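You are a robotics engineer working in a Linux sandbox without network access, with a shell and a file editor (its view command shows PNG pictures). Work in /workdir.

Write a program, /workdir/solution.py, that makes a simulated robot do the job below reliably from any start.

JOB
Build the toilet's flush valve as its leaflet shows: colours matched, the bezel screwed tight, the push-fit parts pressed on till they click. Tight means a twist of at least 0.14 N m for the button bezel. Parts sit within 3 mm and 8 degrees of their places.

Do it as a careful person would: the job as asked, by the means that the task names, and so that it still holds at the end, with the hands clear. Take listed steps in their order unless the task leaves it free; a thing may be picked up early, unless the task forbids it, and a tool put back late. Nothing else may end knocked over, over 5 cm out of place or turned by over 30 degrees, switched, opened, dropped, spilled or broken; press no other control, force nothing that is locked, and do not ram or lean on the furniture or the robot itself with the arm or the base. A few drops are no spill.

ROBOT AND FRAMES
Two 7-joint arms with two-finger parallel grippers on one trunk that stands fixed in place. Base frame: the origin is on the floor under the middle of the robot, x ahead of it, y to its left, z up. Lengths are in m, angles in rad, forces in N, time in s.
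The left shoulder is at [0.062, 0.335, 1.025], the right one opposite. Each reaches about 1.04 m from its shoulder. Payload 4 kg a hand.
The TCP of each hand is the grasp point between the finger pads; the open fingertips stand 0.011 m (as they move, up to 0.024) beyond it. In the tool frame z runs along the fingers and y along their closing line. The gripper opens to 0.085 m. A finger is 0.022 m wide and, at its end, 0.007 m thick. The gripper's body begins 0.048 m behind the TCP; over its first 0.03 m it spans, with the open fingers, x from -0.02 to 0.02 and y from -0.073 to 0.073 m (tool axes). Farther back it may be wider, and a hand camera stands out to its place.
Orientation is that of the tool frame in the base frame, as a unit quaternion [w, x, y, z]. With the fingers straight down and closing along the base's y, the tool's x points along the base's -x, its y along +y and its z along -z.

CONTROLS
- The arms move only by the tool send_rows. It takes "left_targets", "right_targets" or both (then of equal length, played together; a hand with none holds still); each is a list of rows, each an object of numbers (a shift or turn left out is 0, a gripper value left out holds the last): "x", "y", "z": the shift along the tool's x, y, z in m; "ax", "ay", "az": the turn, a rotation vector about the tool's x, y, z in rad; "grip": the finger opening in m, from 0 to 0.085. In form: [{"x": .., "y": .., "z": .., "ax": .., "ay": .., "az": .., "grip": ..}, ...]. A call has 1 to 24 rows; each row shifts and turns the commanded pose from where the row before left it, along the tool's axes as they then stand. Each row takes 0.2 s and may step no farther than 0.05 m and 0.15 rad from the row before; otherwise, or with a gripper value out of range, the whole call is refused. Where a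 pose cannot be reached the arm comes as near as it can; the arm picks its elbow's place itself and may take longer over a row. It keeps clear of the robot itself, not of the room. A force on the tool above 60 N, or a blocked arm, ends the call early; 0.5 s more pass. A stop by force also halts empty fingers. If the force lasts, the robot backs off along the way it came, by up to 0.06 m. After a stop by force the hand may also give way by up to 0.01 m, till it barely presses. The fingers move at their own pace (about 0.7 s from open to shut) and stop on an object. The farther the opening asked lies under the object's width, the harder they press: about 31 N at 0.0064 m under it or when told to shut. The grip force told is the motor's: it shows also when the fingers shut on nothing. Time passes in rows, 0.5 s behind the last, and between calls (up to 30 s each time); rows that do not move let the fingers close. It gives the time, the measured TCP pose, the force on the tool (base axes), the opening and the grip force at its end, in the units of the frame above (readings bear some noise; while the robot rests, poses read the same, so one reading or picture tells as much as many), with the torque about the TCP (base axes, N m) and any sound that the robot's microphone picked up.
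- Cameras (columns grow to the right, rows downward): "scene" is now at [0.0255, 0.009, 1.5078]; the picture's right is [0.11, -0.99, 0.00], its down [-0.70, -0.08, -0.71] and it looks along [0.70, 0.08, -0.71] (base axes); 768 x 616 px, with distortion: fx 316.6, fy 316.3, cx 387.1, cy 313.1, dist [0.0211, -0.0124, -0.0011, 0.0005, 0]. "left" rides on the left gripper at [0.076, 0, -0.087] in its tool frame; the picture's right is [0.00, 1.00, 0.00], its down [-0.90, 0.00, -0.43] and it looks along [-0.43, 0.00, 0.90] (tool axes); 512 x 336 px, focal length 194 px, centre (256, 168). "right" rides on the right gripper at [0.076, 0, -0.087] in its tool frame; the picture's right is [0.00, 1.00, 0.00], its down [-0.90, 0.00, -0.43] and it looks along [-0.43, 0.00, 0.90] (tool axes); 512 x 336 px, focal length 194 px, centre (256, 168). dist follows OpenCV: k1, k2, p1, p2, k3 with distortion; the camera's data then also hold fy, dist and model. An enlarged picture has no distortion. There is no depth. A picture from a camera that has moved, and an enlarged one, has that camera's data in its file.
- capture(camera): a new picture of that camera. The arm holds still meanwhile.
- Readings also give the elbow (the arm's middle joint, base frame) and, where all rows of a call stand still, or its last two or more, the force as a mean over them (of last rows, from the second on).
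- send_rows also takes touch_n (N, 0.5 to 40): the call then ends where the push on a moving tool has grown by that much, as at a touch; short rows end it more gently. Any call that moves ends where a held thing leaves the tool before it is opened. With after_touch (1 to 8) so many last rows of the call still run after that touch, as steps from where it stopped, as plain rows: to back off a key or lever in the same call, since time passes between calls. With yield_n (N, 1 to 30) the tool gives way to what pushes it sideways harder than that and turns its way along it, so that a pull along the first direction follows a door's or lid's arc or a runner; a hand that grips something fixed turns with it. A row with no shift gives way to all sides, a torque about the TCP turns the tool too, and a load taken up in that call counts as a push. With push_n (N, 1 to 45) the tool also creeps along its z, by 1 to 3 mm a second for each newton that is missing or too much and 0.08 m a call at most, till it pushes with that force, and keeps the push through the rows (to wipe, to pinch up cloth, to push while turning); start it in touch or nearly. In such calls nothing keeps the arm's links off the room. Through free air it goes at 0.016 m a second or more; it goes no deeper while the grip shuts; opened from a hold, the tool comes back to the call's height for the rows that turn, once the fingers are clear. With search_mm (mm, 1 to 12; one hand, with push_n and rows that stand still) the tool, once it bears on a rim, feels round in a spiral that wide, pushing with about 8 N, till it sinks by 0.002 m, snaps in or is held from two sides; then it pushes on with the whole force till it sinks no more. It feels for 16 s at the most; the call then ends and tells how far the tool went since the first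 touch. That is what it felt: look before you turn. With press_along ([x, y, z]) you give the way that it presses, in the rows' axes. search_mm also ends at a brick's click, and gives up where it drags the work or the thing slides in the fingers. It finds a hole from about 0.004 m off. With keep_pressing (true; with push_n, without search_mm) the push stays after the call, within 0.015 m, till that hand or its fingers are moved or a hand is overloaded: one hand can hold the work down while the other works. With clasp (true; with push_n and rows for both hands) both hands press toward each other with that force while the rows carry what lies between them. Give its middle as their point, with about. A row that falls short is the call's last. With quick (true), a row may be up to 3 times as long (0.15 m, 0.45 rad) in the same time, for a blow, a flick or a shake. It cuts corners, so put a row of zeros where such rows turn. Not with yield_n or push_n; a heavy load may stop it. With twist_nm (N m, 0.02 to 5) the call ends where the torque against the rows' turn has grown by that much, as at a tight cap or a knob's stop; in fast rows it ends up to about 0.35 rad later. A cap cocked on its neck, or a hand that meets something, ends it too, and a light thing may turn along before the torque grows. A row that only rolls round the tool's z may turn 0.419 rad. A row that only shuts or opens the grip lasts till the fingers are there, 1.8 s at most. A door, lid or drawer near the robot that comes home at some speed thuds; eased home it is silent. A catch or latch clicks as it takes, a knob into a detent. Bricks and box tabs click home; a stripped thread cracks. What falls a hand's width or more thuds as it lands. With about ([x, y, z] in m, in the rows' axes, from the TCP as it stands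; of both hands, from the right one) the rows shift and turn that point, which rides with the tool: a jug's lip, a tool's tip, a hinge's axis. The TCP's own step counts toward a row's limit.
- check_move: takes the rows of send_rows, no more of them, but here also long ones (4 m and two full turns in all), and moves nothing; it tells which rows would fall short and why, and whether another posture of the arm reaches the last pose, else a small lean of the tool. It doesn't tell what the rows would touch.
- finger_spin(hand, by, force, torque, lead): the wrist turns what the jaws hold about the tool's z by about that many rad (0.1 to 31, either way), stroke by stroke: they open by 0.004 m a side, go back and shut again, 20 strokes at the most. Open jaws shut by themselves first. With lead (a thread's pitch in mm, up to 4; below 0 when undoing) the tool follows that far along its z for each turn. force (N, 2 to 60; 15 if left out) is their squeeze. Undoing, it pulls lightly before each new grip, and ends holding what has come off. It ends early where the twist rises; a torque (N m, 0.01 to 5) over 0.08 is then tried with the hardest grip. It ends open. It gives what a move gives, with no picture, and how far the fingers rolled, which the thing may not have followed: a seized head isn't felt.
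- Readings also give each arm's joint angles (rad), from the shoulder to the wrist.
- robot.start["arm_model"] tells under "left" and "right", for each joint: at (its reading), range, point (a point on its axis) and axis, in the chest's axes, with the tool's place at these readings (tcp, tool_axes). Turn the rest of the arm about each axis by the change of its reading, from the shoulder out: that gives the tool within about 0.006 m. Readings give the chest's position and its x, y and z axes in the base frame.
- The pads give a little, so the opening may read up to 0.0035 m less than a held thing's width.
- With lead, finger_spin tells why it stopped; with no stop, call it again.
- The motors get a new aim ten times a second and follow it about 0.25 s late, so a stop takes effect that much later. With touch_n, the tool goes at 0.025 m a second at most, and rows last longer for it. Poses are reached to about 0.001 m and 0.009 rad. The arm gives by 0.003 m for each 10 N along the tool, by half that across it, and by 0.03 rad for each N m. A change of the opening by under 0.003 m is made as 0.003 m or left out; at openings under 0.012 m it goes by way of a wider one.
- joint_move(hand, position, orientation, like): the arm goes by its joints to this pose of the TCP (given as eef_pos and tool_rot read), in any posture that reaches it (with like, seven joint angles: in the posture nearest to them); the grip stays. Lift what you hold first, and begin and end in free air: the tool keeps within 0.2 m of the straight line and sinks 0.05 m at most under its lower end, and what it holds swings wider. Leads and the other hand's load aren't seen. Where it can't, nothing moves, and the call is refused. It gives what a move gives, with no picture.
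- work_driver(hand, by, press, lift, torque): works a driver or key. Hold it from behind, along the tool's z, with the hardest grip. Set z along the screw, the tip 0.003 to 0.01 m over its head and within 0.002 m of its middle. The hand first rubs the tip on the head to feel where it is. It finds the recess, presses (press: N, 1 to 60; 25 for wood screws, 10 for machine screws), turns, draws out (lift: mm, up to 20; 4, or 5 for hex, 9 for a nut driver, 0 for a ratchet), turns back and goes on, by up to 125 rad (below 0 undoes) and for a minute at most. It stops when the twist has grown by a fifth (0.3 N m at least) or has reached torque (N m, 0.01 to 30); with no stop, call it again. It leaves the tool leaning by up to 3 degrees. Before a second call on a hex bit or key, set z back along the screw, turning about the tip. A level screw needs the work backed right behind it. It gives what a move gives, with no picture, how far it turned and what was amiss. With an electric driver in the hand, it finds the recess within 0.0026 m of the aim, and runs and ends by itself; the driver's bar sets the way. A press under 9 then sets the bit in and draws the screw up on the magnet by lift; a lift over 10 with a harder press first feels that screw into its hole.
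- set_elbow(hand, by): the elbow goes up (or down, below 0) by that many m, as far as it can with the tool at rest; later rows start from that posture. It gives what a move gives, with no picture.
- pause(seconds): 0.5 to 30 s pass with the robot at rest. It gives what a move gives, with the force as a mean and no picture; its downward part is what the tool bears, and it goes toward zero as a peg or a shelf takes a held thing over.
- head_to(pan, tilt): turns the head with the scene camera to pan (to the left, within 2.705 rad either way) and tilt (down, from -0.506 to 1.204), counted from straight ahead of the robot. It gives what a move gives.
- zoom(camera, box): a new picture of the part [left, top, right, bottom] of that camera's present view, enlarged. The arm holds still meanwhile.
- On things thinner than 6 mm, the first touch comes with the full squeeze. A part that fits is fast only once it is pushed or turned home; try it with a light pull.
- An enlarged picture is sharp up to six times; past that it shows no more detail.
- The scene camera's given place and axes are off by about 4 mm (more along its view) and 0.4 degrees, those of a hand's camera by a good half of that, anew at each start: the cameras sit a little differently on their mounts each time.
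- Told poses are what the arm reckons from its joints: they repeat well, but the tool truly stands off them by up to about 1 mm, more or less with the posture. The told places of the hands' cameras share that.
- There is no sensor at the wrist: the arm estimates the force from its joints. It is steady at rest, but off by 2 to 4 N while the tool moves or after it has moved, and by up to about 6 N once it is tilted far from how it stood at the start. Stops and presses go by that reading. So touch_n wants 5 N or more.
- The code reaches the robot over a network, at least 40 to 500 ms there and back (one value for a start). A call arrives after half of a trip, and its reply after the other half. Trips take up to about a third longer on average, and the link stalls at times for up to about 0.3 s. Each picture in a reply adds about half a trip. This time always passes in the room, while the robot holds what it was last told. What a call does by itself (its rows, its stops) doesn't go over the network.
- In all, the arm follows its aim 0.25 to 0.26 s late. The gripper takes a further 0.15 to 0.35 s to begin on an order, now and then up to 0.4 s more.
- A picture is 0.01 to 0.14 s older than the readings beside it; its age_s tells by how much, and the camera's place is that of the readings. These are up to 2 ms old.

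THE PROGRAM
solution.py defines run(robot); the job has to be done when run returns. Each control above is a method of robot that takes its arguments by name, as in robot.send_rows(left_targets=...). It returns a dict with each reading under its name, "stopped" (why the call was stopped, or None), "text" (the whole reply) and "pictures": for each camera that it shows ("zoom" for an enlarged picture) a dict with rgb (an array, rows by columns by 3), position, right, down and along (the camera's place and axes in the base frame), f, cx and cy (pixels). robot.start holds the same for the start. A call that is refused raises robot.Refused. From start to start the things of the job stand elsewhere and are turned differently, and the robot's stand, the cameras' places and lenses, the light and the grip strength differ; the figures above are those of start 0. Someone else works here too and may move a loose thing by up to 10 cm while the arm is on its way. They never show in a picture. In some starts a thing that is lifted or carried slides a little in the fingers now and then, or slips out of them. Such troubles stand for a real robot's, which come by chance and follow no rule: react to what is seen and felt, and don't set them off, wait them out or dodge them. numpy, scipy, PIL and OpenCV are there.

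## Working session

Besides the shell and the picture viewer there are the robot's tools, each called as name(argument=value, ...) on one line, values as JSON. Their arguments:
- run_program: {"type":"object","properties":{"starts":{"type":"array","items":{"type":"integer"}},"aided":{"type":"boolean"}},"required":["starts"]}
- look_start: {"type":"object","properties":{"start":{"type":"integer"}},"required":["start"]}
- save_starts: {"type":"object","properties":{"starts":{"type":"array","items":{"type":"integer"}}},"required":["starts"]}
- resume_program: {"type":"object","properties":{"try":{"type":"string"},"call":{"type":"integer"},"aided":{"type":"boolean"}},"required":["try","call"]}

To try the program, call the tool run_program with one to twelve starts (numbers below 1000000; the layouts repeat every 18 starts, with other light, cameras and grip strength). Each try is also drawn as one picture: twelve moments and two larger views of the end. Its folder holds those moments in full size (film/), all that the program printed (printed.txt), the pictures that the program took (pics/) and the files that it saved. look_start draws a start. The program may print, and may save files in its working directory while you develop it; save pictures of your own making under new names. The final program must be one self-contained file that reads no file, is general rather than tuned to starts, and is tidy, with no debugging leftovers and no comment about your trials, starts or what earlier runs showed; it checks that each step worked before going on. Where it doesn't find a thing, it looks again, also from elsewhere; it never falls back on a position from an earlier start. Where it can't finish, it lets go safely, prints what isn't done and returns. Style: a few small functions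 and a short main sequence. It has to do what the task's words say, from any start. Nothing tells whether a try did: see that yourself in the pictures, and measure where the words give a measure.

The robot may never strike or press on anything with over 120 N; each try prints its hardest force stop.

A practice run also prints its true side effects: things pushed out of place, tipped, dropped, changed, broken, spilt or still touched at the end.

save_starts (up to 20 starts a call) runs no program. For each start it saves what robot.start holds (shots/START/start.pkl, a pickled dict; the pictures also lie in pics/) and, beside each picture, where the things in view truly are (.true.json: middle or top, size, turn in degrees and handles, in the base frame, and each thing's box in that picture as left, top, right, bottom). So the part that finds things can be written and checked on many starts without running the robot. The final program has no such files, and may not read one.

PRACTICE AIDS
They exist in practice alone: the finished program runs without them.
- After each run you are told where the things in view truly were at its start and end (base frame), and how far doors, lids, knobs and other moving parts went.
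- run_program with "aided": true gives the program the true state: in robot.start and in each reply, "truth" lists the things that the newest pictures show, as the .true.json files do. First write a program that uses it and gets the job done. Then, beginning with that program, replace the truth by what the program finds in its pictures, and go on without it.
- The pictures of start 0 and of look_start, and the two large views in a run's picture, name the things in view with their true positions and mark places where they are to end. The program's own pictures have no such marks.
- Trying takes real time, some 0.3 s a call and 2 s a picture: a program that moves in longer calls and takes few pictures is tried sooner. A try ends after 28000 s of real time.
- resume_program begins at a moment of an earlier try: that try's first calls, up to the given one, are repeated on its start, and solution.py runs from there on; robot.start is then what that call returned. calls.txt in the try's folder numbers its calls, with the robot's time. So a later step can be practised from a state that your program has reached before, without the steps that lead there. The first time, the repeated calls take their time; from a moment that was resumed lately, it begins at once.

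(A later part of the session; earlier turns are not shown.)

```bash
cd /workdir; ls; ls dev dev/p; wc -l dev/p/*.py; cat dev/p/00_head.py dev/p/10_shapes.py dev/p/15_tables.py
```

```text
dev
pics
runs
shots
solution.py
start0
dev:
base0.py
base1.py
cases.py
collect.py
collect2.py
debug.py
exp1.py
lib.py
m8.pkl
meas.py
mont.py
p
showp.py

dev/p:
00_head.py
10_shapes.py
15_tables.py
20_views.py
25_survey.py
27_find.py
30_hand.py
40_arm.py
   72 dev/p/00_head.py
  137 dev/p/10_shapes.py
   43 dev/p/15_tables.py
  198 dev/p/20_views.py
   80 dev/p/25_survey.py
   22 dev/p/27_find.py
   22 dev/p/30_hand.py
  106 dev/p/40_arm.py
  680 total
"""Builds the toilet's flush valve on its jig, in the order of the leaflet.

Every part is a turned shape. It is found by matching its edges in the hand cameras' pictures,
taken with a grip that is planned clear of its surroundings, lined up on the jig by eye, pressed
home by force and then looked at again. Lengths are in m, except in the shape tables (mm).
"""
import itertools
from dataclasses import dataclass
from functools import cache, cached_property

import cv2
import numpy as np
from scipy.spatial import ConvexHull, cKDTree
from scipy.spatial.transform import Rotation

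MM = 0.001
MM_AND_DEGREES = np.repeat([MM, np.pi / 180], 3)
UP = np.array([0.0, 0.0, 1.0])


# ------------------------------------------------------------------------------------ geometry

def frame(place=(0, 0, 0), axes=np.eye(3)):
    pose = np.eye(4)
    pose[:3, :3], pose[:3, 3] = axes, place
    return pose


def turn(vector):
    return Rotation.from_rotvec(vector).as_matrix()


def carry(pose, points):
    return np.asarray(points) @ pose[:3, :3].T + pose[:3, 3]


def local(pose, points):
    return (np.asarray(points) - pose[:3, 3]) @ pose[:3, :3]


def shifted(pose, by):
    return frame(pose[:3, 3] + by, pose[:3, :3])


def turned(pose, vector, about):
    return frame(about - turn(vector) @ about, turn(vector)) @ pose


def unit(vectors):
    return vectors / (np.linalg.norm(vectors, axis=-1, keepdims=True) + 1e-12)


def wrap(angle):
    return (angle + np.pi) % (2 * np.pi) - np.pi


def heading(vector):
    return np.arctan2(vector[..., 1], vector[..., 0])


def tilt(pose):
    return np.arccos(np.clip(pose[2, 2], -1, 1))


def aim(yaw, lean, roll=0.0):
    """Tool axes: fingers down, camera side toward yaw, then leant so that the camera side rises."""
    return turn([0, 0, yaw]) @ turn([roll, 0, 0]) @ turn([0, -lean, 0]) @ np.diag([1.0, -1, -1])


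def aim_angles(axes):
    yaw, roll, pitch = Rotation.from_matrix(axes @ np.diag([1.0, -1, -1])).as_euler("ZXY")
    return np.array([yaw, -pitch, roll])


# -------------------------------------------------------------------------------------- shapes

def ring(radius, height, angles):
    return np.stack(np.broadcast_arrays(radius * np.cos(angles), radius * np.sin(angles), height), -1)


def round_angles(radius, gap, least=12):
    return np.linspace(0, 2 * np.pi, max(least, int(2 * np.pi * radius / gap)), endpoint=False)


class Turned:
    """A body of revolution; its profile runs anticlockwise in (radius, height)."""

    def __init__(self, colour, profile, at=(0, 0, 0)):
        self.colour = colour
        self.start = np.reshape(profile, (-1, 2)) * MM
        self.run = np.roll(self.start, -1, 0) - self.start
        self.normal = unit(self.run[:, ::-1] * [1, -1])
        self.at, self.skin = np.array(at) * MM, cache(self.skin)

    def edges(self, eye):
        """Points on its rims and silhouettes, with the edge's direction and the way out."""
        eye, found = eye - self.at, []
        for (r, z), run, normal, before in zip(self.start, self.run, self.normal, np.roll(self.normal, 1, 0)):
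            if r > 0 and normal @ before < 0.95:
                angles = round_angles(r, 3.5 * MM, 20)
                found.append((ring(r, z, angles), ring(1, 0, angles + np.pi / 2),
                              ring(*unit(normal + before), angles)))
            if normal[0] > 0.3 and run[1] > 3 * MM:
                swing = (r + normal[1] / normal[0] * (z - eye[2])) / (np.hypot(*eye[:2]) + 1e-9)
                count = int(run[1] / (3 * MM))
                share = (np.arange(count) + 0.5) / count
                for side in (-1, 1) if abs(swing) < 1 else ():
                    angles = np.full(count, heading(eye) + side * np.arccos(swing))
                    found.append((ring(r + share * run[0], z + share * run[1], angles),
                                  ring(*unit(run), angles), ring(*normal, angles)))
        points, along, out = map(np.concatenate, zip(*found))
        return points + self.at, along, out

    def skin(self, gap):
        """Points all over its surface, with the way out."""
        found = []
        for start, run, normal in zip(self.start, self.run, self.normal):
            count = int(np.linalg.norm(run) / gap) + 1
            for r, z in start + np.outer(np.arange(count) + 0.5, run) / count:
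                if r > 0:
                    angles = round_angles(r, gap, 6)
                    found.append((ring(r, z, angles), ring(*normal, angles)))
        points, out = map(np.concatenate, zip(*found))
        return points + self.at, out

    def hides(self, points, eye):
        x, y, z = (points - self.at).T[:, :, None]
        ray = (eye - points).T[:, :, None]
        (r, height), (widen, rise) = self.start.T, self.run.T
        t0, t1 = (height - z) / (ray[2] + 1e-9), rise / (ray[2] + 1e-9)
        x, y = x + t0 * ray[0], y + t0 * ray[1]
        a = t1 ** 2 * (ray[0] ** 2 + ray[1] ** 2) - widen ** 2 + 1e-18
        b = t1 * (x * ray[0] + y * ray[1]) - r * widen
        square = b * b - a * (x * x + y * y - r * r)
        share = (-b + np.sqrt(np.abs(square)) * np.array([-1, 1])[:, None, None]) / a
        return ((square > 0) & (share >= 0) & (share <= 1) & (t0 + share * t1 > 0)).any((0, 2))


class Block:
    """A box between two corners. It hides things and is in the way, but gives no edges."""

    def __init__(self, colour, low, high):
        self.colour, self.low, self.high = colour, np.array(low) * MM, np.array(high) * MM
        self.skin = cache(self.skin)

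    def edges(self, eye):
        return np.zeros((3, 0, 3))

    def skin(self, gap):
        x, y = (np.linspace(a, b, int((b - a) / gap) + 2) for a, b in zip(self.low[:2], self.high))
        points = np.array(list(itertools.product(x, y, self.high[2:])))
        return points, np.tile(UP, (len(points), 1))

    def hides(self, points, eye):
        ray = eye - points + 1e-12
        one, other = (self.low - points) / ray, (self.high - points) / ray
        enter, leave = np.minimum(one, other).max(1), np.maximum(one, other).min(1)
        return (enter < leave) & (leave > 0) & (enter < 0.9)


@dataclass
class Thing:
    """Shapes at a pose."""
    shapes: list
    pose: np.ndarray

    def at(self, pose):
        return Thing(self.shapes, pose)

    @cached_property
    def middle(self):
        return self.cloud(8 * MM).mean(0)

    def moved(self, move, axes):
        return self.at(shifted(turned(self.pose, axes @ move[3:], self.middle), axes @ move[:3]))

    def apart(self, other):
        """How far this thing's middle or ends lie from the other's."""
        return np.linalg.norm(self.cloud(20 * MM) - other.cloud(20 * MM), axis=1).max()

    def hides(self, points, eye):
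        points, eye = local(self.pose, points), local(self.pose, eye)
        return np.any([shape.hides(points, eye) for shape in self.shapes], 0)

    def shows(self, points, out, eye, screens):
        points = points + 0.3 * MM * out
        return ~np.any([thing.hides(points, eye) for thing in (self, *screens)], 0)

    def edges(self, eye, screens=()):
        found = [shape.edges(local(self.pose, eye)) for shape in self.shapes]
        points, along, out = (np.concatenate(each) @ self.pose[:3, :3].T for each in zip(*found))
        points += self.pose[:3, 3]
        seen = self.shows(points, out, eye, screens)
        return points[seen], along[seen]

    def patches(self, eye, gap, screens=()):
        """Visible surface points that face the eye, by colour."""
        found = {}
        for shape in self.shapes:
            if shape.colour:
                points, out = shape.skin(gap)
                points, out = carry(self.pose, points), out @ self.pose[:3, :3].T
                facing = np.sum(out * unit(eye - points), 1) > 0.35
                points, out = points[facing], out[facing]
                found.setdefault(shape.colour, []).append(points[self.shows(points, out, eye, screens)])
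        return {colour: np.concatenate(each) for colour, each in found.items() if sum(map(len, each))}

    def cloud(self, gap=4 * MM):
        return carry(self.pose, np.concatenate([shape.skin(gap)[0] for shape in self.shapes]))


def dot(colour, inner, outer, at):
    return Turned(colour, [inner, 0, outer, 0, outer, 0.01, inner, 0.01], at)


def guide_rod(colour, y):
    return Turned(colour, [0, 30, 3, 30, 3, 88, 2.3, 88, 2.3, 96.7, 0, 97], (-70, y, 0))


def push_rod(colour):
    return [Turned(colour, [0, 0, 2, 0, 2.8, 0.8, 2.8, 28, 6, 28, 6, 38.8, 4.8, 40, 0, 40])]


def button(colour, r, mark):
    return [Turned(None, [0, 12, 6.3, 12, 6.3, 0, r, 0, r, 19, r - 1, 20, 0, 20]), dot(colour, 0, mark, (0, 0, 20))]


def float_body(colour, h):
    return [Turned(colour, [3.8, 1.2, 5, 0, 16, 0, 18, 2, 18, h - 2, 16, h, 5, h, 3.8, h - 1.2])]


JIG = [Turned("white", [0, 14, 40.1, 14, 40.1, 21.4, 36, 23, 36, 30.2, 24.8, 30.2, 24.8, 36.4, 22.9, 36.5, 22.9, 30, 5, 30,
                        5, 78.5, 3.5, 80, 0, 80]),
       Turned("white", [7.7, 14, 18, 14, 18, 29.7, 11, 30.2, 11, 45.4, 7.7, 46], (80, 0, 0)),
       guide_rod("blue", 28), guide_rod("green", -28),
       Block("white", (-88, -46, 14), (-52, 46, 30)), Block("white", (-52, -12, 14), (64, 12, 26)),
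       Block("tan", (-115, -70, 0), (115, 70, 14))]
SHAPES = {
    "washer": [Turned("red", [5.5, 1, 6.2, 0, 21, 0, 21, 4.5, 20.5, 5, 6.2, 5, 5.5, 4])],
    "piston": [Turned("grey", [5.5, 0, 20.5, 0, 20.5, 3, 11.7, 3, 11.7, 82, 5.5, 82])],
    "cage": [Turned("white", [25.5, 0, 28.5, 0, 28.5, 100, 25.5, 100])],
    "head": [Turned("black", [0, 0, 24.4, 0, 25, 1, 25, 8, 28.5, 8, 28.5, 20, 24.5, 20, 24.5, 33, 23.5, 34, 0, 34]),
             dot("blue", 4.5, 8.5, (-11, 0, 34)), dot("green", 4.5, 8.5, (12.5, 0, 34))],
    "bezel": [Turned(None, [25, 0, 28.5, 0, 28.5, 17, 27.5, 18, 25, 18])],
    "blue rod": push_rod("blue"), "green rod": push_rod("green"),
    "large button": button("blue", 12.5, 5.6), "small button": button("green", 9, 4.1),
    "blue float": float_body("blue", 44), "green float": float_body("green", 30),
    "stop": [Turned("orange", [0, 9, 2.6, 9, 2.6, 0, 8, 0, 8, 12, 7, 13, 0, 13])],
    "tube": [Turned("white", [11.3, 0, 14, 0, 14, 95, 11.3, 95])],
    "funnel": [Turned("yellow", [8, 0, 11, 0, 11, 10, 15, 10, 21, 25, 21, 36, 18.4, 36, 18.4, 25, 8, 13])],
}
SURE = 0.5
```

```bash
cd /workdir; cat dev/p/20_views.py dev/p/25_survey.py dev/p/27_find.py
```

```text
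# ------------------------------------------------------------------------------------ pictures

HUES = {"red": (2, 14, 0.5), "orange": (24, 10, 0.7), "tan": (34, 9, 0.35), "yellow": (45, 10, 0.65),
        "green": (118, 40, 0.27), "blue": (225, 20, 0.35)}


def ramp(value, low, high):
    return np.clip((value - low) / (high - low), 0, 1)


def grain(slopes):
    """Each pixel's edge as a complex number: twice its normal's angle, of length 1 on a clear edge."""
    strength = cv2.dilate(np.sum(np.abs(slopes) ** 2, -1), np.ones((3, 3)))
    return (np.sum(slopes ** 2, -1) / (strength + 0.015 ** 2)).astype(np.complex64)[..., None].view(np.float32)


def grain_weights(directions):
    """Factors that make the grain of edges along these directions real and positive."""
    return -np.exp(-2j * heading(directions)).astype(np.complex64)


class View:
    """A hand camera's picture. Its mount is the camera's offset from its told place."""

    def __init__(self, picture, mount, hand):
        axes = Rotation.from_matrix(np.transpose([picture[k] for k in ("right", "down", "along")]))
        self.told, self.mount, self.hand = frame(picture["position"], axes.as_matrix()), mount, hand
        self.lens = np.array([[picture["f"], 0, picture["cx"] - 0.5], [0, picture["f"], picture["cy"] - 0.5],
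                              [0, 0, 1]])
        rgb = cv2.GaussianBlur(picture["rgb"].astype(np.float32) / 255, (0, 0), 0.7)
        self.image, self.hsv = np.sqrt(rgb + 0.01), cv2.cvtColor(rgb + 0.01, cv2.COLOR_RGB2HSV)
        self.size = np.array(rgb.shape[1::-1])

    @property
    def pose(self):
        return self.told @ self.mount

    @property
    def eye(self):
        return self.pose[:3, 3]

    def pixels(self, points):
        points = local(self.pose, points) @ self.lens.T
        return (points[..., :2] / np.maximum(points[..., 2:], 1e-3)).astype(np.float32)

    def holds(self, points, margin=3):
        pixels = self.pixels(points)
        return ((pixels > margin) & (pixels < self.size - margin)).all(-1)

    def sample(self, image, points):
        return cv2.remap(image, self.pixels(points), None, cv2.INTER_LINEAR, borderMode=cv2.BORDER_REPLICATE)

    def slopes(self):
        return [cv2.Sobel(self.image, cv2.CV_32F, *way, scale=0.125) for way in ((1, 0), (0, 1))]

    @cached_property
    def grain(self):
        across, down = self.slopes()
        return grain(across + 1j * down)

    def level_grain(self):
        """The grain as it lies on a level plane, in the base's axes."""
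        across, down = self.slopes()
        u, v = np.meshgrid(*((np.arange(n) - c) / self.lens[0, 0] for n, c in zip(self.size, self.lens[:2, 2])))
        right, below, ahead = self.pose[0, :3] + 1j * self.pose[1, :3]
        return grain(across * (right - u * ahead)[..., None] + down * (below - v * ahead)[..., None])

    @cached_property
    def clear(self):
        """1 where the hand is not in the picture."""
        mask = np.ones(self.size[::-1], np.float32)
        for block in self.hand.shapes:
            corners = carry(self.hand.pose, list(itertools.product(*zip(block.low - 2 * MM, block.high + 2 * MM))))
            if local(self.pose, corners)[:, 2].min() > 0.01:
                cv2.fillConvexPoly(mask, cv2.convexHull(self.pixels(corners).astype(int)), 0)
        return mask

    def colour(self, name):
        """How much each pixel looks like that colour, from 0 to 1."""
        hue, saturation, value = cv2.split(self.hsv)
        if name == "black":
            return ramp(value, 0.6, 0.35) * ramp(saturation * value, 0.16, 0.08)
        if name in ("white", "grey"):
            return ramp(saturation, 0.45, 0.3) * ramp(value, *((0.15, 0.4) if name == "white" else (0.05, 0.15)))
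        middle, width, least = HUES[name]
        off = np.abs((hue - middle + 180) % 360 - 180)
        return ramp(off, width * 1.3, width * 0.7) * ramp(saturation, least - 0.1, least + 0.05)

    def ways(self, points, along):
        return grain_weights(self.pixels(points + MM * along) - self.pixels(points))

    def support(self, thing, moves, axes, blur, screens):
        """How well the picture's edges agree with the thing's, for each of many small moves of it."""
        points, along = thing.edges(self.eye, (self.hand, *screens))
        keep = np.flatnonzero(self.holds(points))
        if not len(keep):
            return np.zeros(len(moves))
        points, along = (each[keep[::len(keep) // 250 + 1]] for each in (points, along))
        blur = max(blur * self.lens[0, 0] / local(self.pose, points)[:, 2].mean(), 0.3)
        moved = (points - thing.middle) @ turn(-moves[:, 3:] @ axes.T) + (thing.middle + moves[:, :3] @ axes.T)[:, None]
        found = self.sample(cv2.GaussianBlur(self.grain, (0, 0), blur), moved).view(np.complex64)[..., 0]
        return (found @ self.ways(points, along)).real

    def match(self, thing, reach, screens=()):
        """For each visible edge point: the way across the edge, how far off the picture has it, how clearly."""
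        points, along = thing.edges(self.eye, (self.hand, *screens))
        across = np.cross(along, unit(points - self.eye))
        keep = self.holds(points) & (np.linalg.norm(across, axis=1) > 0.15)
        points, across = points[keep], unit(across[keep])
        if not len(points):
            return points, across, np.zeros(0), np.zeros(0)
        pixel = local(self.pose, points)[:, 2] / self.lens[0, 0]
        along = np.cross(across, unit(points - self.eye))
        width = max(reach / pixel.mean(), 1.2)
        steps = np.arange(-np.ceil(2 * width) - 3, np.ceil(2 * width) + 4) / 2
        lines = points[:, None] + steps[:, None] * (across * pixel[:, None])[:, None]
        shades = sum(self.sample(self.image, lines + (k * along * pixel[:, None])[:, None]) for k in (-2, 0, 2)) / 3
        slope = np.linalg.norm(shades[:, 2:] - shades[:, :-2], axis=2)
        left, peak, right = slope[:, :-2], slope[:, 1:-1], slope[:, 2:]
        offsets = steps[2:-2] + np.clip((right - left) / (4 * (2 * peak - left - right) + 1e-9), -0.25, 0.25)
        clear = ((peak >= left) & (peak >= right)) * peak ** 2 / (peak ** 2 + 0.02 ** 2)
        found = self.sample(self.grain, lines[:, 2:-2]).view(np.complex64)[..., 0]
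        clear *= np.exp(-(offsets / width) ** 2) * ramp(np.cos(np.angle(found * self.ways(points, along)[:, None])), 0, 0.9)
        best = np.arange(len(points)), clear.argmax(1)
        return points, across, offsets[best] * pixel, clear[best]


def search(thing, views, spans, axes=np.eye(3), screens=()):
    """Tries shifts (mm) and turns (degrees) of a thing up to spans; keeps the one that agrees best."""
    cloud = thing.cloud(8 * MM) - thing.middle
    scale = np.array([1, 1, 1, *(np.linalg.norm(np.cross(cloud, axis), axis=1).max() for axis in axes.T)])
    spans = np.array(spans) * MM_AND_DEGREES * scale + 1e-9
    while spans.max() > 0.7 * MM:
        step = max(spans.max() / 12, 0.3 * MM)
        while np.prod(2 * (spans // step) + 1) > 2500:
            step *= 1.1
        moves = step * np.array(list(itertools.product(*(np.arange(-n, n + 1) for n in spans // step))))
        scores = sum(view.support(thing, moves / scale, axes, step / 2, screens) for view in views)
        best = np.argmax(scores * (1 - 0.1 * np.sum((moves / spans) ** 2, 1)))
        thing, spans = thing.moved(moves[best] / scale, axes), np.minimum(spans, min(2.2 * step, 0.6 * spans.max()))
    return thing


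def locate(guess, views, spans, axes=np.eye(3), screens=()):
    """Searches a thing in the views, then fits it to its edges by least squares."""
    thing = guess = search(guess, views, spans, axes, screens)
    moved, slack = np.zeros(6), np.array(spans) * MM_AND_DEGREES / 3 + 1e-6
    for reach in np.array([1, 0.7, 0.5, 0.4, 0.3]) * MM:
        points, across, offsets, clear = map(np.concatenate, zip(*(v.match(thing, reach, screens) for v in views)))
        rows = np.hstack([across @ axes, np.cross(points - thing.middle, across) @ axes])
        moved += slack * robust_step(rows * slack, offsets, clear, reach, moved / slack)
        thing = guess.moved(moved, axes)
    return thing


def calibrate(guess, views):
    """Fits a standing thing and, with it, the mount of the one camera that took the views."""
    slack = np.tile(MM_AND_DEGREES, 2) * [5, 5, 5, 0.05, 0.05, 3, 3, 3, 3, 0.35, 0.35, 0.35]
    moved, thing = np.zeros(12), guess
    for span, reach in (12, 2), (6, 1.3), (0, 1), (0, 0.7), (0, 0.5), (0, 0.4):
        found = []
        for view in views:
            seen, axes = search(thing, [view], [span, span, 0, 0, 0, span / 2]), view.pose[:3, :3]
            points, across, offsets, clear = view.match(seen, reach * MM)
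            offsets += np.sum(across * (points - carry(thing.pose, local(seen.pose, points))), 1)
            rows = np.hstack([across, np.cross(points - thing.middle, across),
                              -across @ axes, -np.cross(points - view.eye, across) @ axes])
            found.append((rows * slack, offsets, clear))
        moved += slack * robust_step(*map(np.concatenate, zip(*found)), reach * MM, moved / slack)
        thing, views[0].mount[:] = guess.moved(moved[:6], np.eye(3)), frame(moved[6:9], turn(moved[9:]))
    return thing


def robust_step(rows, offsets, clear, reach, moved):
    """Least squares that discounts stray matches and holds each unknown near zero."""
    step = np.zeros(rows.shape[1])
    for _ in range(3):
        weights = clear / (reach ** 2 + (2 * (offsets - rows @ step)) ** 2)
        step = np.linalg.solve((rows.T * weights) @ rows + np.eye(len(step)), (rows.T * weights) @ offsets - moved)
    return step


def likeness(thing, views, screens=()):
    """How well the views bear a thing out, from 0 to 1: by its edges of every direction, and by its colours."""
    clear, ways, colours = [], [], {}
    for view in views:
        points, across, _, found = view.match(thing, 0.4 * MM, screens)
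        clear.extend(found)
        ways.extend(view.ways(points, across))
        for name, points in thing.patches(view.eye, 4 * MM, (view.hand, *screens)).items():
            points = points[view.holds(points)]
            if len(points):
                colours.setdefault(name, []).extend(view.sample(view.colour(name), points[None])[0])
    weights = np.maximum(np.outer(np.exp(2j * np.pi * np.arange(6) / 6), ways).real, 0) ** 2
    edges = weights @ clear / (weights.sum(1) + 1)
    return (edges.mean() + edges.min()) / 2 * min([1, *(ramp(np.mean(each), -0.1, 0.5) for each in colours.values())])


# -------------------------------------------------------------------------------------- survey

class Survey:
    """Views laid over each other on level planes, where an edge adds up only at its true height."""
    CELL, RISE = 1.5 * MM, 3 * MM

    def __init__(self, views, low, high):
        self.views, self.low = views, np.array(low)
        self.shape = tuple(((high - self.low) / self.CELL).astype(int))
        self.layer, self.plane = cache(self.layer), cache(self.plane)

    def layer(self, name):
        if name == "edges":
            return [cv2.GaussianBlur(view.level_grain(), (0, 0), 0.8) * 1.5 * view.clear[..., None]
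                    for view in self.views]
        return [view.clear * (view.colour(name) if name else 1) for view in self.views]

    def overlay(self, name, height):
        """The sum of a layer over the views, on the plane at that height."""
        grid = np.array([[0, self.CELL, self.low[0]], [self.CELL, 0, self.low[1]], [0, 0, height], [0, 0, 1]])
        total = sum(cv2.warpPerspective(image, view.lens @ np.linalg.inv(view.pose)[:3] @ grid, self.shape[::-1],
                                        flags=cv2.INTER_LINEAR | cv2.WARP_INVERSE_MAP)
                    for view, image in zip(self.views, self.layer(name)))
        return (total.view(np.complex64) if name == "edges" else total).ravel()

    def plane(self, name, level):
        if name is None:
            return self.overlay(None, level * self.RISE) + 1
        return self.overlay(name, level * self.RISE) / self.plane(None, level)

    def gather(self, name, points, weights, cells):
        """The mean of a layer at these points, for the points moved to each of the cells."""
        pick = slice(None, None, len(points) // (60 if name == "edges" else 12) + 1)
        steps = np.rint(points[pick] / [self.CELL, self.CELL, self.RISE]).astype(int)
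        return sum(weight * self.plane(name, level).take(cells + i * self.shape[1] + j, mode="wrap")
                   for (i, j, level), weight in zip(steps, weights[pick])).real / len(steps)

    def places(self, cells):
        i, j = np.divmod(cells, self.shape[1])
        return np.stack([self.low[0] + i * self.CELL, self.low[1] + j * self.CELL, 0 * i], -1)

    def cells(self, taken):
        """The cells that none of these things covers."""
        free = np.ones(self.shape, np.uint8)
        for thing in taken:
            outline = cv2.convexHull(np.rint((thing.cloud()[:, 1::-1] - self.low[::-1]) / self.CELL).astype(int))
            cv2.fillConvexPoly(free, outline, 0)
        return np.flatnonzero(free)

    def sightings(self, thing, cells):
        """The two likeliest places, with scores, for a thing that is posed over the base's origin."""
        eye, scores = 9 * UP, np.ones(len(cells), np.float32)
        for name, points in sorted(thing.patches(eye, 4 * MM).items(), key=lambda item: len(item[1])):
            share = self.gather(name, points, np.ones(len(points), np.float32), cells)
            cells, scores = cells[share > 0.2], (scores * np.minimum(share + 0.4, 1))[share > 0.2]
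        points, along = thing.edges(eye)
        scores, places = scores * self.gather("edges", points, grain_weights(along), cells), self.places(cells)
        for _ in range(2 if len(cells) else 0):
            best = scores.argmax()
            yield scores[best], thing.at(shifted(thing.pose, places[best]))
            scores[np.linalg.norm(places - places[best], axis=1) < 12 * MM] = -1

    def best_views(self, thing, count=6):
        cloud = thing.cloud(8 * MM)
        views = [view for view in self.views if view.holds(cloud).mean() > 0.7]
        return sorted(views, key=lambda view: np.linalg.norm(view.eye - cloud.mean(0)))[:count]

    def find(self, guesses, spans, taken=()):
        """The best sighting of any of the guesses, fitted to the views, and its likeness."""
        cells, tried, found = self.cells(taken), [], [(0, None)]
        sightings = [sighting for guess in guesses for sighting in self.sightings(guess, cells)]
        for _, thing in sorted(sightings, key=lambda sighting: -sighting[0]):
            views = self.best_views(thing)
            if len(tried) < 5 and len(views) > 1 and all(thing.apart(other) > 8 * MM for other in tried):
                tried.append(thing)
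                thing = locate(thing, views, spans, screens=taken)
                found.append((likeness(thing, views, taken), thing))
        return max(found, key=lambda each: each[0])


def resting(shapes, axes, floor):
    thing = Thing(shapes, frame(axes=axes))
    return thing.at(shifted(thing.pose, UP * (floor - thing.cloud().min(0)[2]) - thing.middle * [1, 1, 0]))


def find_part(survey, name, floor, taken):
    """Looks for a part upright first, then on its side or upside down. Gives its likeness and the part."""
    shapes, best = SHAPES[name], (0, None)
    spins = np.radians(np.arange(0, 360, 15 if name == "head" else 360))
    headings = np.radians(np.arange(0, 360, 10))
    upright = [(spin, 0, rise) for spin in spins for rise in (1, 4, 8, 13, 18)]
    lying = [(way, 90, rise) for way in headings for rise in (2, 8)]
    askew = [(0, 180, 2), (0, 180, 8)] + [(way, lean, 2) for way in headings for lean in (60, 75, 105, 120)]
    for poses, spans in (upright, [0, 0, 10 * (name == "head")]), (lying, [9, 9, 9]), (askew, [9, 9, 9]):
        guesses = [resting(shapes, turn(UP * way) @ turn([0, np.radians(lean), 0]), floor + rise * MM)
                   for way, lean, rise in poses]
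        best = max(best, survey.find(guesses, [3, 3, 4, *spans], taken), key=lambda each: each[0])
        if best[0] > SURE:
            break
    return best
```

```bash
cd /workdir; cat dev/p/30_hand.py dev/p/40_arm.py; echo ------; cat dev/collect2.py; echo ------; cat dev/debug.py; echo -----; cat dev/lib.py; echo -----; cat /tmp/s.py /tmp/f.py
```

```text
# ------------------------------------------------------------------------------------ the hand

def fingertip(opening):
    """How far the fingertips stand beyond the TCP."""
    return np.sqrt(0.0568 ** 2 - (opening / 2 - 0.00544) ** 2) - 0.032


def hand_blocks(opening):
    """The hand at that opening, in the tool frame."""
    y, z = opening / 2 / MM, fingertip(opening) / MM
    middle = (y + 25 + 62) / 2
    finger = [((-11, y, z - 38), (11, y + 7.5, z)), ((-8, y + 7, z - 44), (8, y + 13.5, z - 6)),
              ((-14, y, z - 52), (14, y + 20, z - 36)), ((-14, y + 15, z - 60), (14, max(y + 33, middle - 6), z - 41)),
              ((-14, y + 19, z - 76), (14, max(y + 31, middle + 7), z - 56)), ((-14, 30, z - 103), (14, 70, z - 74)),
              ((-19, min(y + 1, y / 2 + 8), z - 70), (19, y + 13, z - 52))]
    mirrored = [((x0, -y1, z0), (x1, -y0, z1)) for (x0, y0, z0), (x1, y1, z1) in finger]
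    body = [((-19, -32, -102), (19, 32, -48)), ((-38, -24, -200), (38, 24, -100)), ((-26, -38, -200), (26, 38, -100)),
            ((-53, -18, -121), (-30, 18, -81)), ((60, -14, -120), (100, 14, -90)), ((30, -47, -167), (81, 47, -135)),
            ((-45, -45, -360), (45, 45, -200))]
    return [Block(None, *corners) for corners in finger + mirrored + body]


# ------------------------------------------------------------------------------------- the arm

class Trouble(Exception):
    """A step did not go as it should."""


class Arm:
    """One arm with its gripper and camera."""
    UPPER, LOWER, WRIST = 0.4208, 0.3143, 0.3095

    def __init__(self, robot, side):
        self.robot, self.side, self.sign = robot, side, 1 if side == "left" else -1
        self.shoulder = np.array([0.062, 0.335 * self.sign, 1.025])
        self.reply, self.mount = robot.pause(seconds=0.5), np.eye(4)
        whole = View(robot.capture(camera=side)["pictures"][side], self.mount, None)
        self.camera, self.lens, self.size = np.linalg.inv(self.pose) @ whole.told, whole.lens, whole.size

    def read(self, name):
        return np.array(self.reply[f"{self.side}_{name}"])

    @property
    def pose(self):
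        return frame(self.read("eef_pos"), Rotation.from_quat(np.roll(self.read("tool_rot"), -1)).as_matrix())

    @property
    def opening(self):
        return float(np.clip(self.read("width"), 0, 0.085))

    def wrist(self, poses):
        return poses[..., :3, 3] - self.WRIST * poses[..., :3, 2] - self.shoulder

    def strain(self, poses):
        """How near each pose is to the arm's limits: 0 in comfort, over 1 out of reach."""
        wrist = self.wrist(poses)
        far = np.linalg.norm(wrist, axis=-1)
        fold = np.clip((far ** 2 + self.LOWER ** 2 - self.UPPER ** 2) / (2 * far * self.LOWER), -1, 1)
        slope = np.arccos(wrist[:, 2] / far) + np.arccos(fold)
        tool = turn(np.outer(slope, [0, -1, 0])) @ turn(np.outer(-heading(wrist), UP)) @ poses[:, :3, :3]
        swing, bend, roll = heading(tool[:, :, 2]), np.arccos(tool[:, 2, 2]), heading(tool[:, 2] * [1, -1, 0])
        twist = wrap(heading(poses[:, :3, 1] @ turn(-UP * np.pi / 2)) - heading(wrist))
        return np.max([(far - 0.64) / 0.06, (0.38 - far) / 0.06, (bend - 1.7) / 0.25, (0.6 - bend) / 0.3,
                       (abs(swing) - 1.2) / 0.8, (np.maximum(abs(roll), abs(twist)) - 2.1) / 0.7, 0 * far], 0)

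    def way(self, goals, step):
        """Poses in short steps from the present one through the goals, the wrist unwinding on the way."""
        poses = [self.pose, *goals]
        stops = np.array([[*pose[:3, 3], *aim_angles(pose[:3, :3])] for pose in poses])
        unwound = heading(self.wrist(np.array(poses)))
        unwound[0] -= self.sign * self.read("joint angles")[6]
        stops[:, 3] = unwound + wrap(stops[:, 3] - unwound)
        way = [stops[0]]
        for here, there in zip(stops, stops[1:]):
            count = max(np.linalg.norm((there - here)[:3]) / step, np.abs(there - here)[3:].sum() / 0.14)
            way.extend(np.linspace(here, there, int(count) + 2)[1:])
        return np.array([frame(stop[:3], aim(*stop[3:])) for stop in way])

    def send(self, rows, **options):
        """Plays rows; tells whether they ran to their end."""
        for first in range(0, len(rows), 24):
            self.reply = self.robot.send_rows(**{f"{self.side}_targets": rows[first:first + 24]}, **options)
            if self.reply["stopped"]:
                return False
        return True

    def follow(self, poses, **options):
        steps = np.linalg.inv(poses[:-1]) @ poses[1:]
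        steps = np.hstack([steps[:, :3, 3], Rotation.from_matrix(steps[:, :3, :3]).as_rotvec()])
        return self.send([dict(zip(("x", "y", "z", "ax", "ay", "az"), step)) for step in steps.tolist()], **options)

    def move(self, *goals, step=0.04, **options):
        return self.follow(self.way(goals, step), **options)

    def grip(self, opening):
        self.send([{"grip": float(np.clip(opening, 0, 0.085))}])

    def with_eye_at(self, eye, axes):
        return frame(eye - axes @ self.camera[:3, 3], axes)

    def vantage(self, target, distance, spin, slant):
        """A comfortable pose that shows target; the hand is spun, and slants outward about as much as asked."""
        out = heading(target - self.shoulder)
        slants = np.linspace(-0.3, 0.9, 25)
        poses = np.array([self.with_eye_at(target - distance * axes @ [-0.17, 0, 0.985], axes) for axes in
                          turn(np.outer(slants, [np.sin(out), -np.cos(out), 0])) @ aim(out + spin, 0)])
        return poses[np.argmin(abs(slants - slant) + 3 * self.strain(poses))]

    def zoom(self, middle, height):
        self.reply = self.robot.pause(seconds=0.5)
        half = self.size / 2 * np.clip(height / self.size[1], 1 / 6, 1)
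        middle = np.clip(middle, half, self.size - half)
        picture = self.robot.zoom(camera=self.side, box=[*map(float, middle - half), *map(float, middle + half)])
        return View(picture["pictures"]["zoom"], self.mount, Thing(hand_blocks(self.opening), self.pose))

    def look(self, points, margin=10 * MM):
        """An enlarged picture of these points."""
        points = local(self.pose @ self.camera, points) @ self.lens.T
        depths = np.maximum(points[:, 2:], 0.05)
        pixels, margin = points[:, :2] / depths, margin * self.lens[0, 0] / depths
        low, high = np.clip([(pixels - margin).min(0), (pixels + margin).max(0)], 0, self.size)
        return self.zoom((low + high) / 2, max((high - low) / self.size) * self.size[1])

    def overview(self):
        """A wide picture of what lies beyond the fingers."""
        return self.zoom(self.size * [0.5, 0], 0.59 * self.size[1])
------

def run(robot):
    arms = [Arm(robot, side) for side in ("left", "right")]
    views = []
    for arm in arms:
        arm.move(shifted(arm.pose, UP * (1.17 - arm.pose[2, 3])))
    for arm in arms[::-1]:
        arm.move(arm.with_eye_at([0.44, 0.33 * arm.sign, 1.28], aim(0, 0.5)))
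    for arm in arms:
        for k, y in enumerate(np.arange(0.03, 0.52, 0.06)):
            x, lean = [(0.42, 0.45), (0.56, 0.3), (0.67, 0.35)][(k + (arm.sign < 0)) % 3]
            arm.move(arm.with_eye_at([x, y * arm.sign, 1.27], aim(0, lean))); views.append(arm.overview())
        arm.move(arm.with_eye_at([0.36, 0.42 * arm.sign, 1.28], aim(0, 0.5)))
    survey = Survey(views, [0.4, -0.3], [0.85, 0.4])
    l, jig = survey.find([Thing(JIG, frame([0, 0, .828], turn([0, 0, y]))) for y in np.radians(np.arange(0, 360, 3))], [4, 4, 4, 0, 0, 4])
    for arm in arms:
        for spin, slant in (-1.3, 0.55), (0, 0.9), (1.3, 0.55):
            arm.move(arm.vantage(jig.middle, 0.35, spin, slant)); arm.look(jig.cloud()[jig.cloud()[:, 2] > .85])
        arm.move(arm.with_eye_at([0.36, 0.42 * arm.sign, 1.28], aim(0, 0.5)))
------


import pickle, time, sys, traceback
LOG = []; TAG = ['']
_View = View.__init__
def _init(self, picture, mount, hand):
    _View(self, picture, mount, hand)
    if hand is None: return
    f = sys._getframe(1); arm = f.f_locals['self']; names = []
    while f and len(names) < 5: names.append(f.f_code.co_name); f = f.f_back
    self.index = len(LOG)
    LOG.append(dict(picture, tool=hand.pose, hand=arm.side, width=arm.opening, kind=names[1:], truth=f_truth(arm), mount=mount.copy(), tag=TAG[0], time=arm.reply['time_s']))
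View.__init__ = _init
def f_truth(arm): return sys._getframe(2).f_locals['picture'].get('truth')
def extra(r):
    return ' | '.join(l for l in r['text'].split('\n') if not any(l.startswith(a) for a in ('left_', 'right_', 'chest', 'head pan', 'time_s')))
_follow = Arm.follow
def follow(self, poses, **k):
    ok = _follow(self, poses, **k); e = (self.pose - poses[-1])[:3, 3] * 1e3
    if ok and np.linalg.norm(e) > 4: print('SHORT', self.side, e.round(1), self.strain(poses).max().round(2), self.read('joint angles'), extra(self.reply)[:400])
    return ok
Arm.follow = follow
_run = run
def run(robot):
    try: _run(robot)
    except Exception: traceback.print_exc(file=sys.stdout)
    pickle.dump(LOG, open('pics.pkl', 'wb')); print('cpu', round(time.process_time()), 'pics', len(LOG))
-----
import glob,pickle,sys,time
exec(''.join(open(f).read() for f in sorted(glob.glob('/workdir/dev/p/*.py'))))
NAMES={'washer':'seal washer','piston':'lift piston','cage':'valve cage','head':'valve head','bezel':'button bezel','blue rod':'blue push rod','green rod':'green push rod','large button':'large flush button','small button':'small flush button','blue float':'blue float','green float':'green float','stop':'float stop','tube':'overflow tube','funnel':'overflow funnel'}
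def mkview(p,mount=None):
    if isinstance(p['tool'],tuple): p['tool']=frame(*p['tool'])
    v=View(p,np.eye(4) if mount is None else mount,Thing(hand_blocks(p.get('width',0.085)),p['tool'])); v.rgb=p['rgb']; return v
def draw(v,things,sc=2,screens=(),gamma=0.7,crop=None):
    im=cv2.resize((255*(v.rgb/255.)**gamma).astype(np.uint8),None,fx=sc,fy=sc,interpolation=cv2.INTER_CUBIC)
    for t in things:
        P,_=t.edges(v.eye,(v.hand,*screens))
        if len(P):
            for u in (v.pixels(P)+0.5)*sc-0.5:
                if np.abs(u).max()<1e4: cv2.circle(im,tuple((u*16).round().astype(int)),int(16*1.1),(255,0,255),-1,cv2.LINE_AA,4)
    if crop is not None:
        c=((v.pixels(things[0].cloud().mean(0))+.5)*sc); im=cv2.getRectSubPix(im,crop,(float(c[0]),float(c[1])))
    return im
def sheet(ims,cols,out='/tmp/a.png'):
    h=max(i.shape[0] for i in ims); w=max(i.shape[1] for i in ims); W=np.zeros((h*((len(ims)+cols-1)//cols),w*cols,3),np.uint8)
    for k,i in enumerate(ims): W[k//cols*h:k//cols*h+i.shape[0],k%cols*w:k%cols*w+i.shape[1]]=i
    cv2.imwrite(out,W[...,::-1])
def label(im,s): cv2.putText(im,s,(3,14),0,0.45,(0,255,255),1,cv2.LINE_AA); return im
def corners(pairs,reach=1.0):
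    """pairs: (thing, view); prints per profile corner and side the measured offsets"""
    th0=pairs[0][0]
    for si,sh in enumerate(th0.shapes):
        if not isinstance(sh,Turned): continue
        R=[]
        for th,v in pairs:
            P,A,O,C=v.match(th,reach*MM); L=local(th.pose,P)-sh.at; a=A@th.pose[:3,:3]
            r=np.hypot(L[:,0],L[:,1]); R.append(np.c_[r,L[:,2],(a[:,:2]*L[:,:2]).sum(1)/r,a[:,2],O,C])
        R=np.concatenate(R); out=[]
        for (r,z),run in zip(sh.start,sh.run):
            m=(np.abs(R[:,0]-r)<1e-6)&(np.abs(R[:,1]-z)<1e-6)
            if m.sum()>5:
                s=robust_step(R[m,2:4]*.003,R[m,4],R[m,5],.3*MM,np.zeros(2))*3
                out.append(f"({r*1e3:.1f},{z*1e3:.1f})->({r*1e3+s[0]:.2f},{z*1e3+s[1]:.2f}) n{m.sum()} c{R[m,5].mean():.2f}")
            d=R[:,:2]-[r,z]; t=d@run/(run@run); m=(t>1e-3)&(t<.999)&(np.abs(d[:,0]*run[1]-d[:,1]*run[0])<1e-9)
            if m.sum()>3: out.append(f"side({r*1e3:.1f},{z*1e3:.1f}) {np.median(R[m,4]*np.sign(R[m,2]))*1e3:+.2f} n{m.sum()} c{R[m,5].mean():.2f}")
        print('  ',sh.colour,sh.at*1e3,' | '.join(out))
np.set_printoptions(suppress=True,linewidth=170)
def loadrun(d):
    P=pickle.load(open(f'/workdir/runs/{d}/pics.pkl','rb')); T={}
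    for p in P:
        for t in p.get('truth') or []: T[t['name']+str(t['centre'])]=t
    return P,list(T.values())
-----
exec(open('/workdir/dev/lib.py').read())
for d in sys.argv[1:]:
    P,T=loadrun(d); M={'left':np.eye(4),'right':np.eye(4)}
    V=[mkview(p,M[p['hand']]) for p in P[:18]]; t0=time.time()
    S=Survey(V,[0.4,-0.3],[0.85,0.4])
    l,jig=S.find([Thing(JIG,frame([0,0,.828],turn([0,0,y]))) for y in np.radians(np.arange(0,360,3))],[4,4,4,0,0,4])
    tj=[t for t in T if t['name']=='flush valve outlet'][0]
    print(d,'jig',round(l,2),((jig.pose[:3,3]-[*tj['centre'][:2],.828])*1e3).round(1),round(time.time()-t0,1))
    for h in M:
        W=[mkview(p,M[h]) for p in P if p['hand']==h]; W=[v for v in W if v.holds(jig.cloud()).mean()>.7]
        j=calibrate(jig,W)
        print('  ',h,((j.pose[:3,3]-[*tj['centre'][:2],.828])*1e3).round(1),round(np.degrees(wrap(heading(j.pose[:3,0])-np.radians(tj['yaw']))),1),(M[h][:3,3]*1e3).round(1),(Rotation.from_matrix(M[h][:3,:3]).as_rotvec()*1e3).round(1),[int(100*likeness(j,[w])) for w in W],[round(1e3*float(np.linalg.norm(locate(j,[w],[3,3,0,0,0,0],w.pose[:3,:3]).middle-j.middle)),1) for w in W])
    pickle.dump((M,j.pose),open(f'runs/{d}/mount.pkl','wb'))
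import os
exec(open('/workdir/dev/lib.py').read())
ORDER=['cage','head','bezel','tube','piston','blue float','green float','funnel','washer','large button','small button','blue rod','green rod','stop','stop']
for d in sys.argv[1:]:
    P,T=loadrun(d); M,J=pickle.load(open(f'runs/{d}/mount.pkl','rb'))
    V=[mkview(p,M[p['hand']]) for p in P[:18]]; t0=time.time()
    S=Survey(V,[0.38,-0.62],[0.86,0.64]); taken=[Thing(JIG,J)]; out=[]; good=[]; SURE=.5
    for k in ORDER:
        t1=time.time(); l,th=find_part(S,k,J[2,3],taken)
        if th is None: out.append(k+' NONE'); continue
        c=th.cloud(); c=local(th.pose,c); c=carry(th.pose,[0,0,(c[:,2].max()+c[:,2].min())/2])
        t=min([t for t in T if t['name']==NAMES[k]],key=lambda t:np.linalg.norm(c-t['centre'])); e=(c-t['centre'])*1e3
        out.append(f"{k} {l*100:.0f} {e.round().astype(int)}".replace('  ',' ')+(f" tilt{np.degrees(tilt(th.pose)):.0f}/{t['tilt']}" if t['tilt'] or tilt(th.pose)>.1 else '')+(' BAD' if np.linalg.norm(e)>7 else ''))
        if l>.25: taken.append(th)
        if np.linalg.norm(e)<7: good.append((k,th.pose))
    print(d,round(time.time()-t0),'|'.join(out))
    pickle.dump(good,open(f'runs/{d}/found.pkl','wb'))
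    if os.environ.get('FALSE'):
        SURE=1; taken=[Thing(JIG,J)]+[Thing(SHAPES[k],p) for k,p in good]; out=[]
        for k in ORDER[:-1]:
            l,th=find_part(S,k,J[2,3],taken)
            if l>.3: out.append(f"{k} {l*100:.0f} t{np.degrees(tilt(th.pose)):.0f} {(th.middle*1e3).round()}")
        print('   false','|'.join(out))
```

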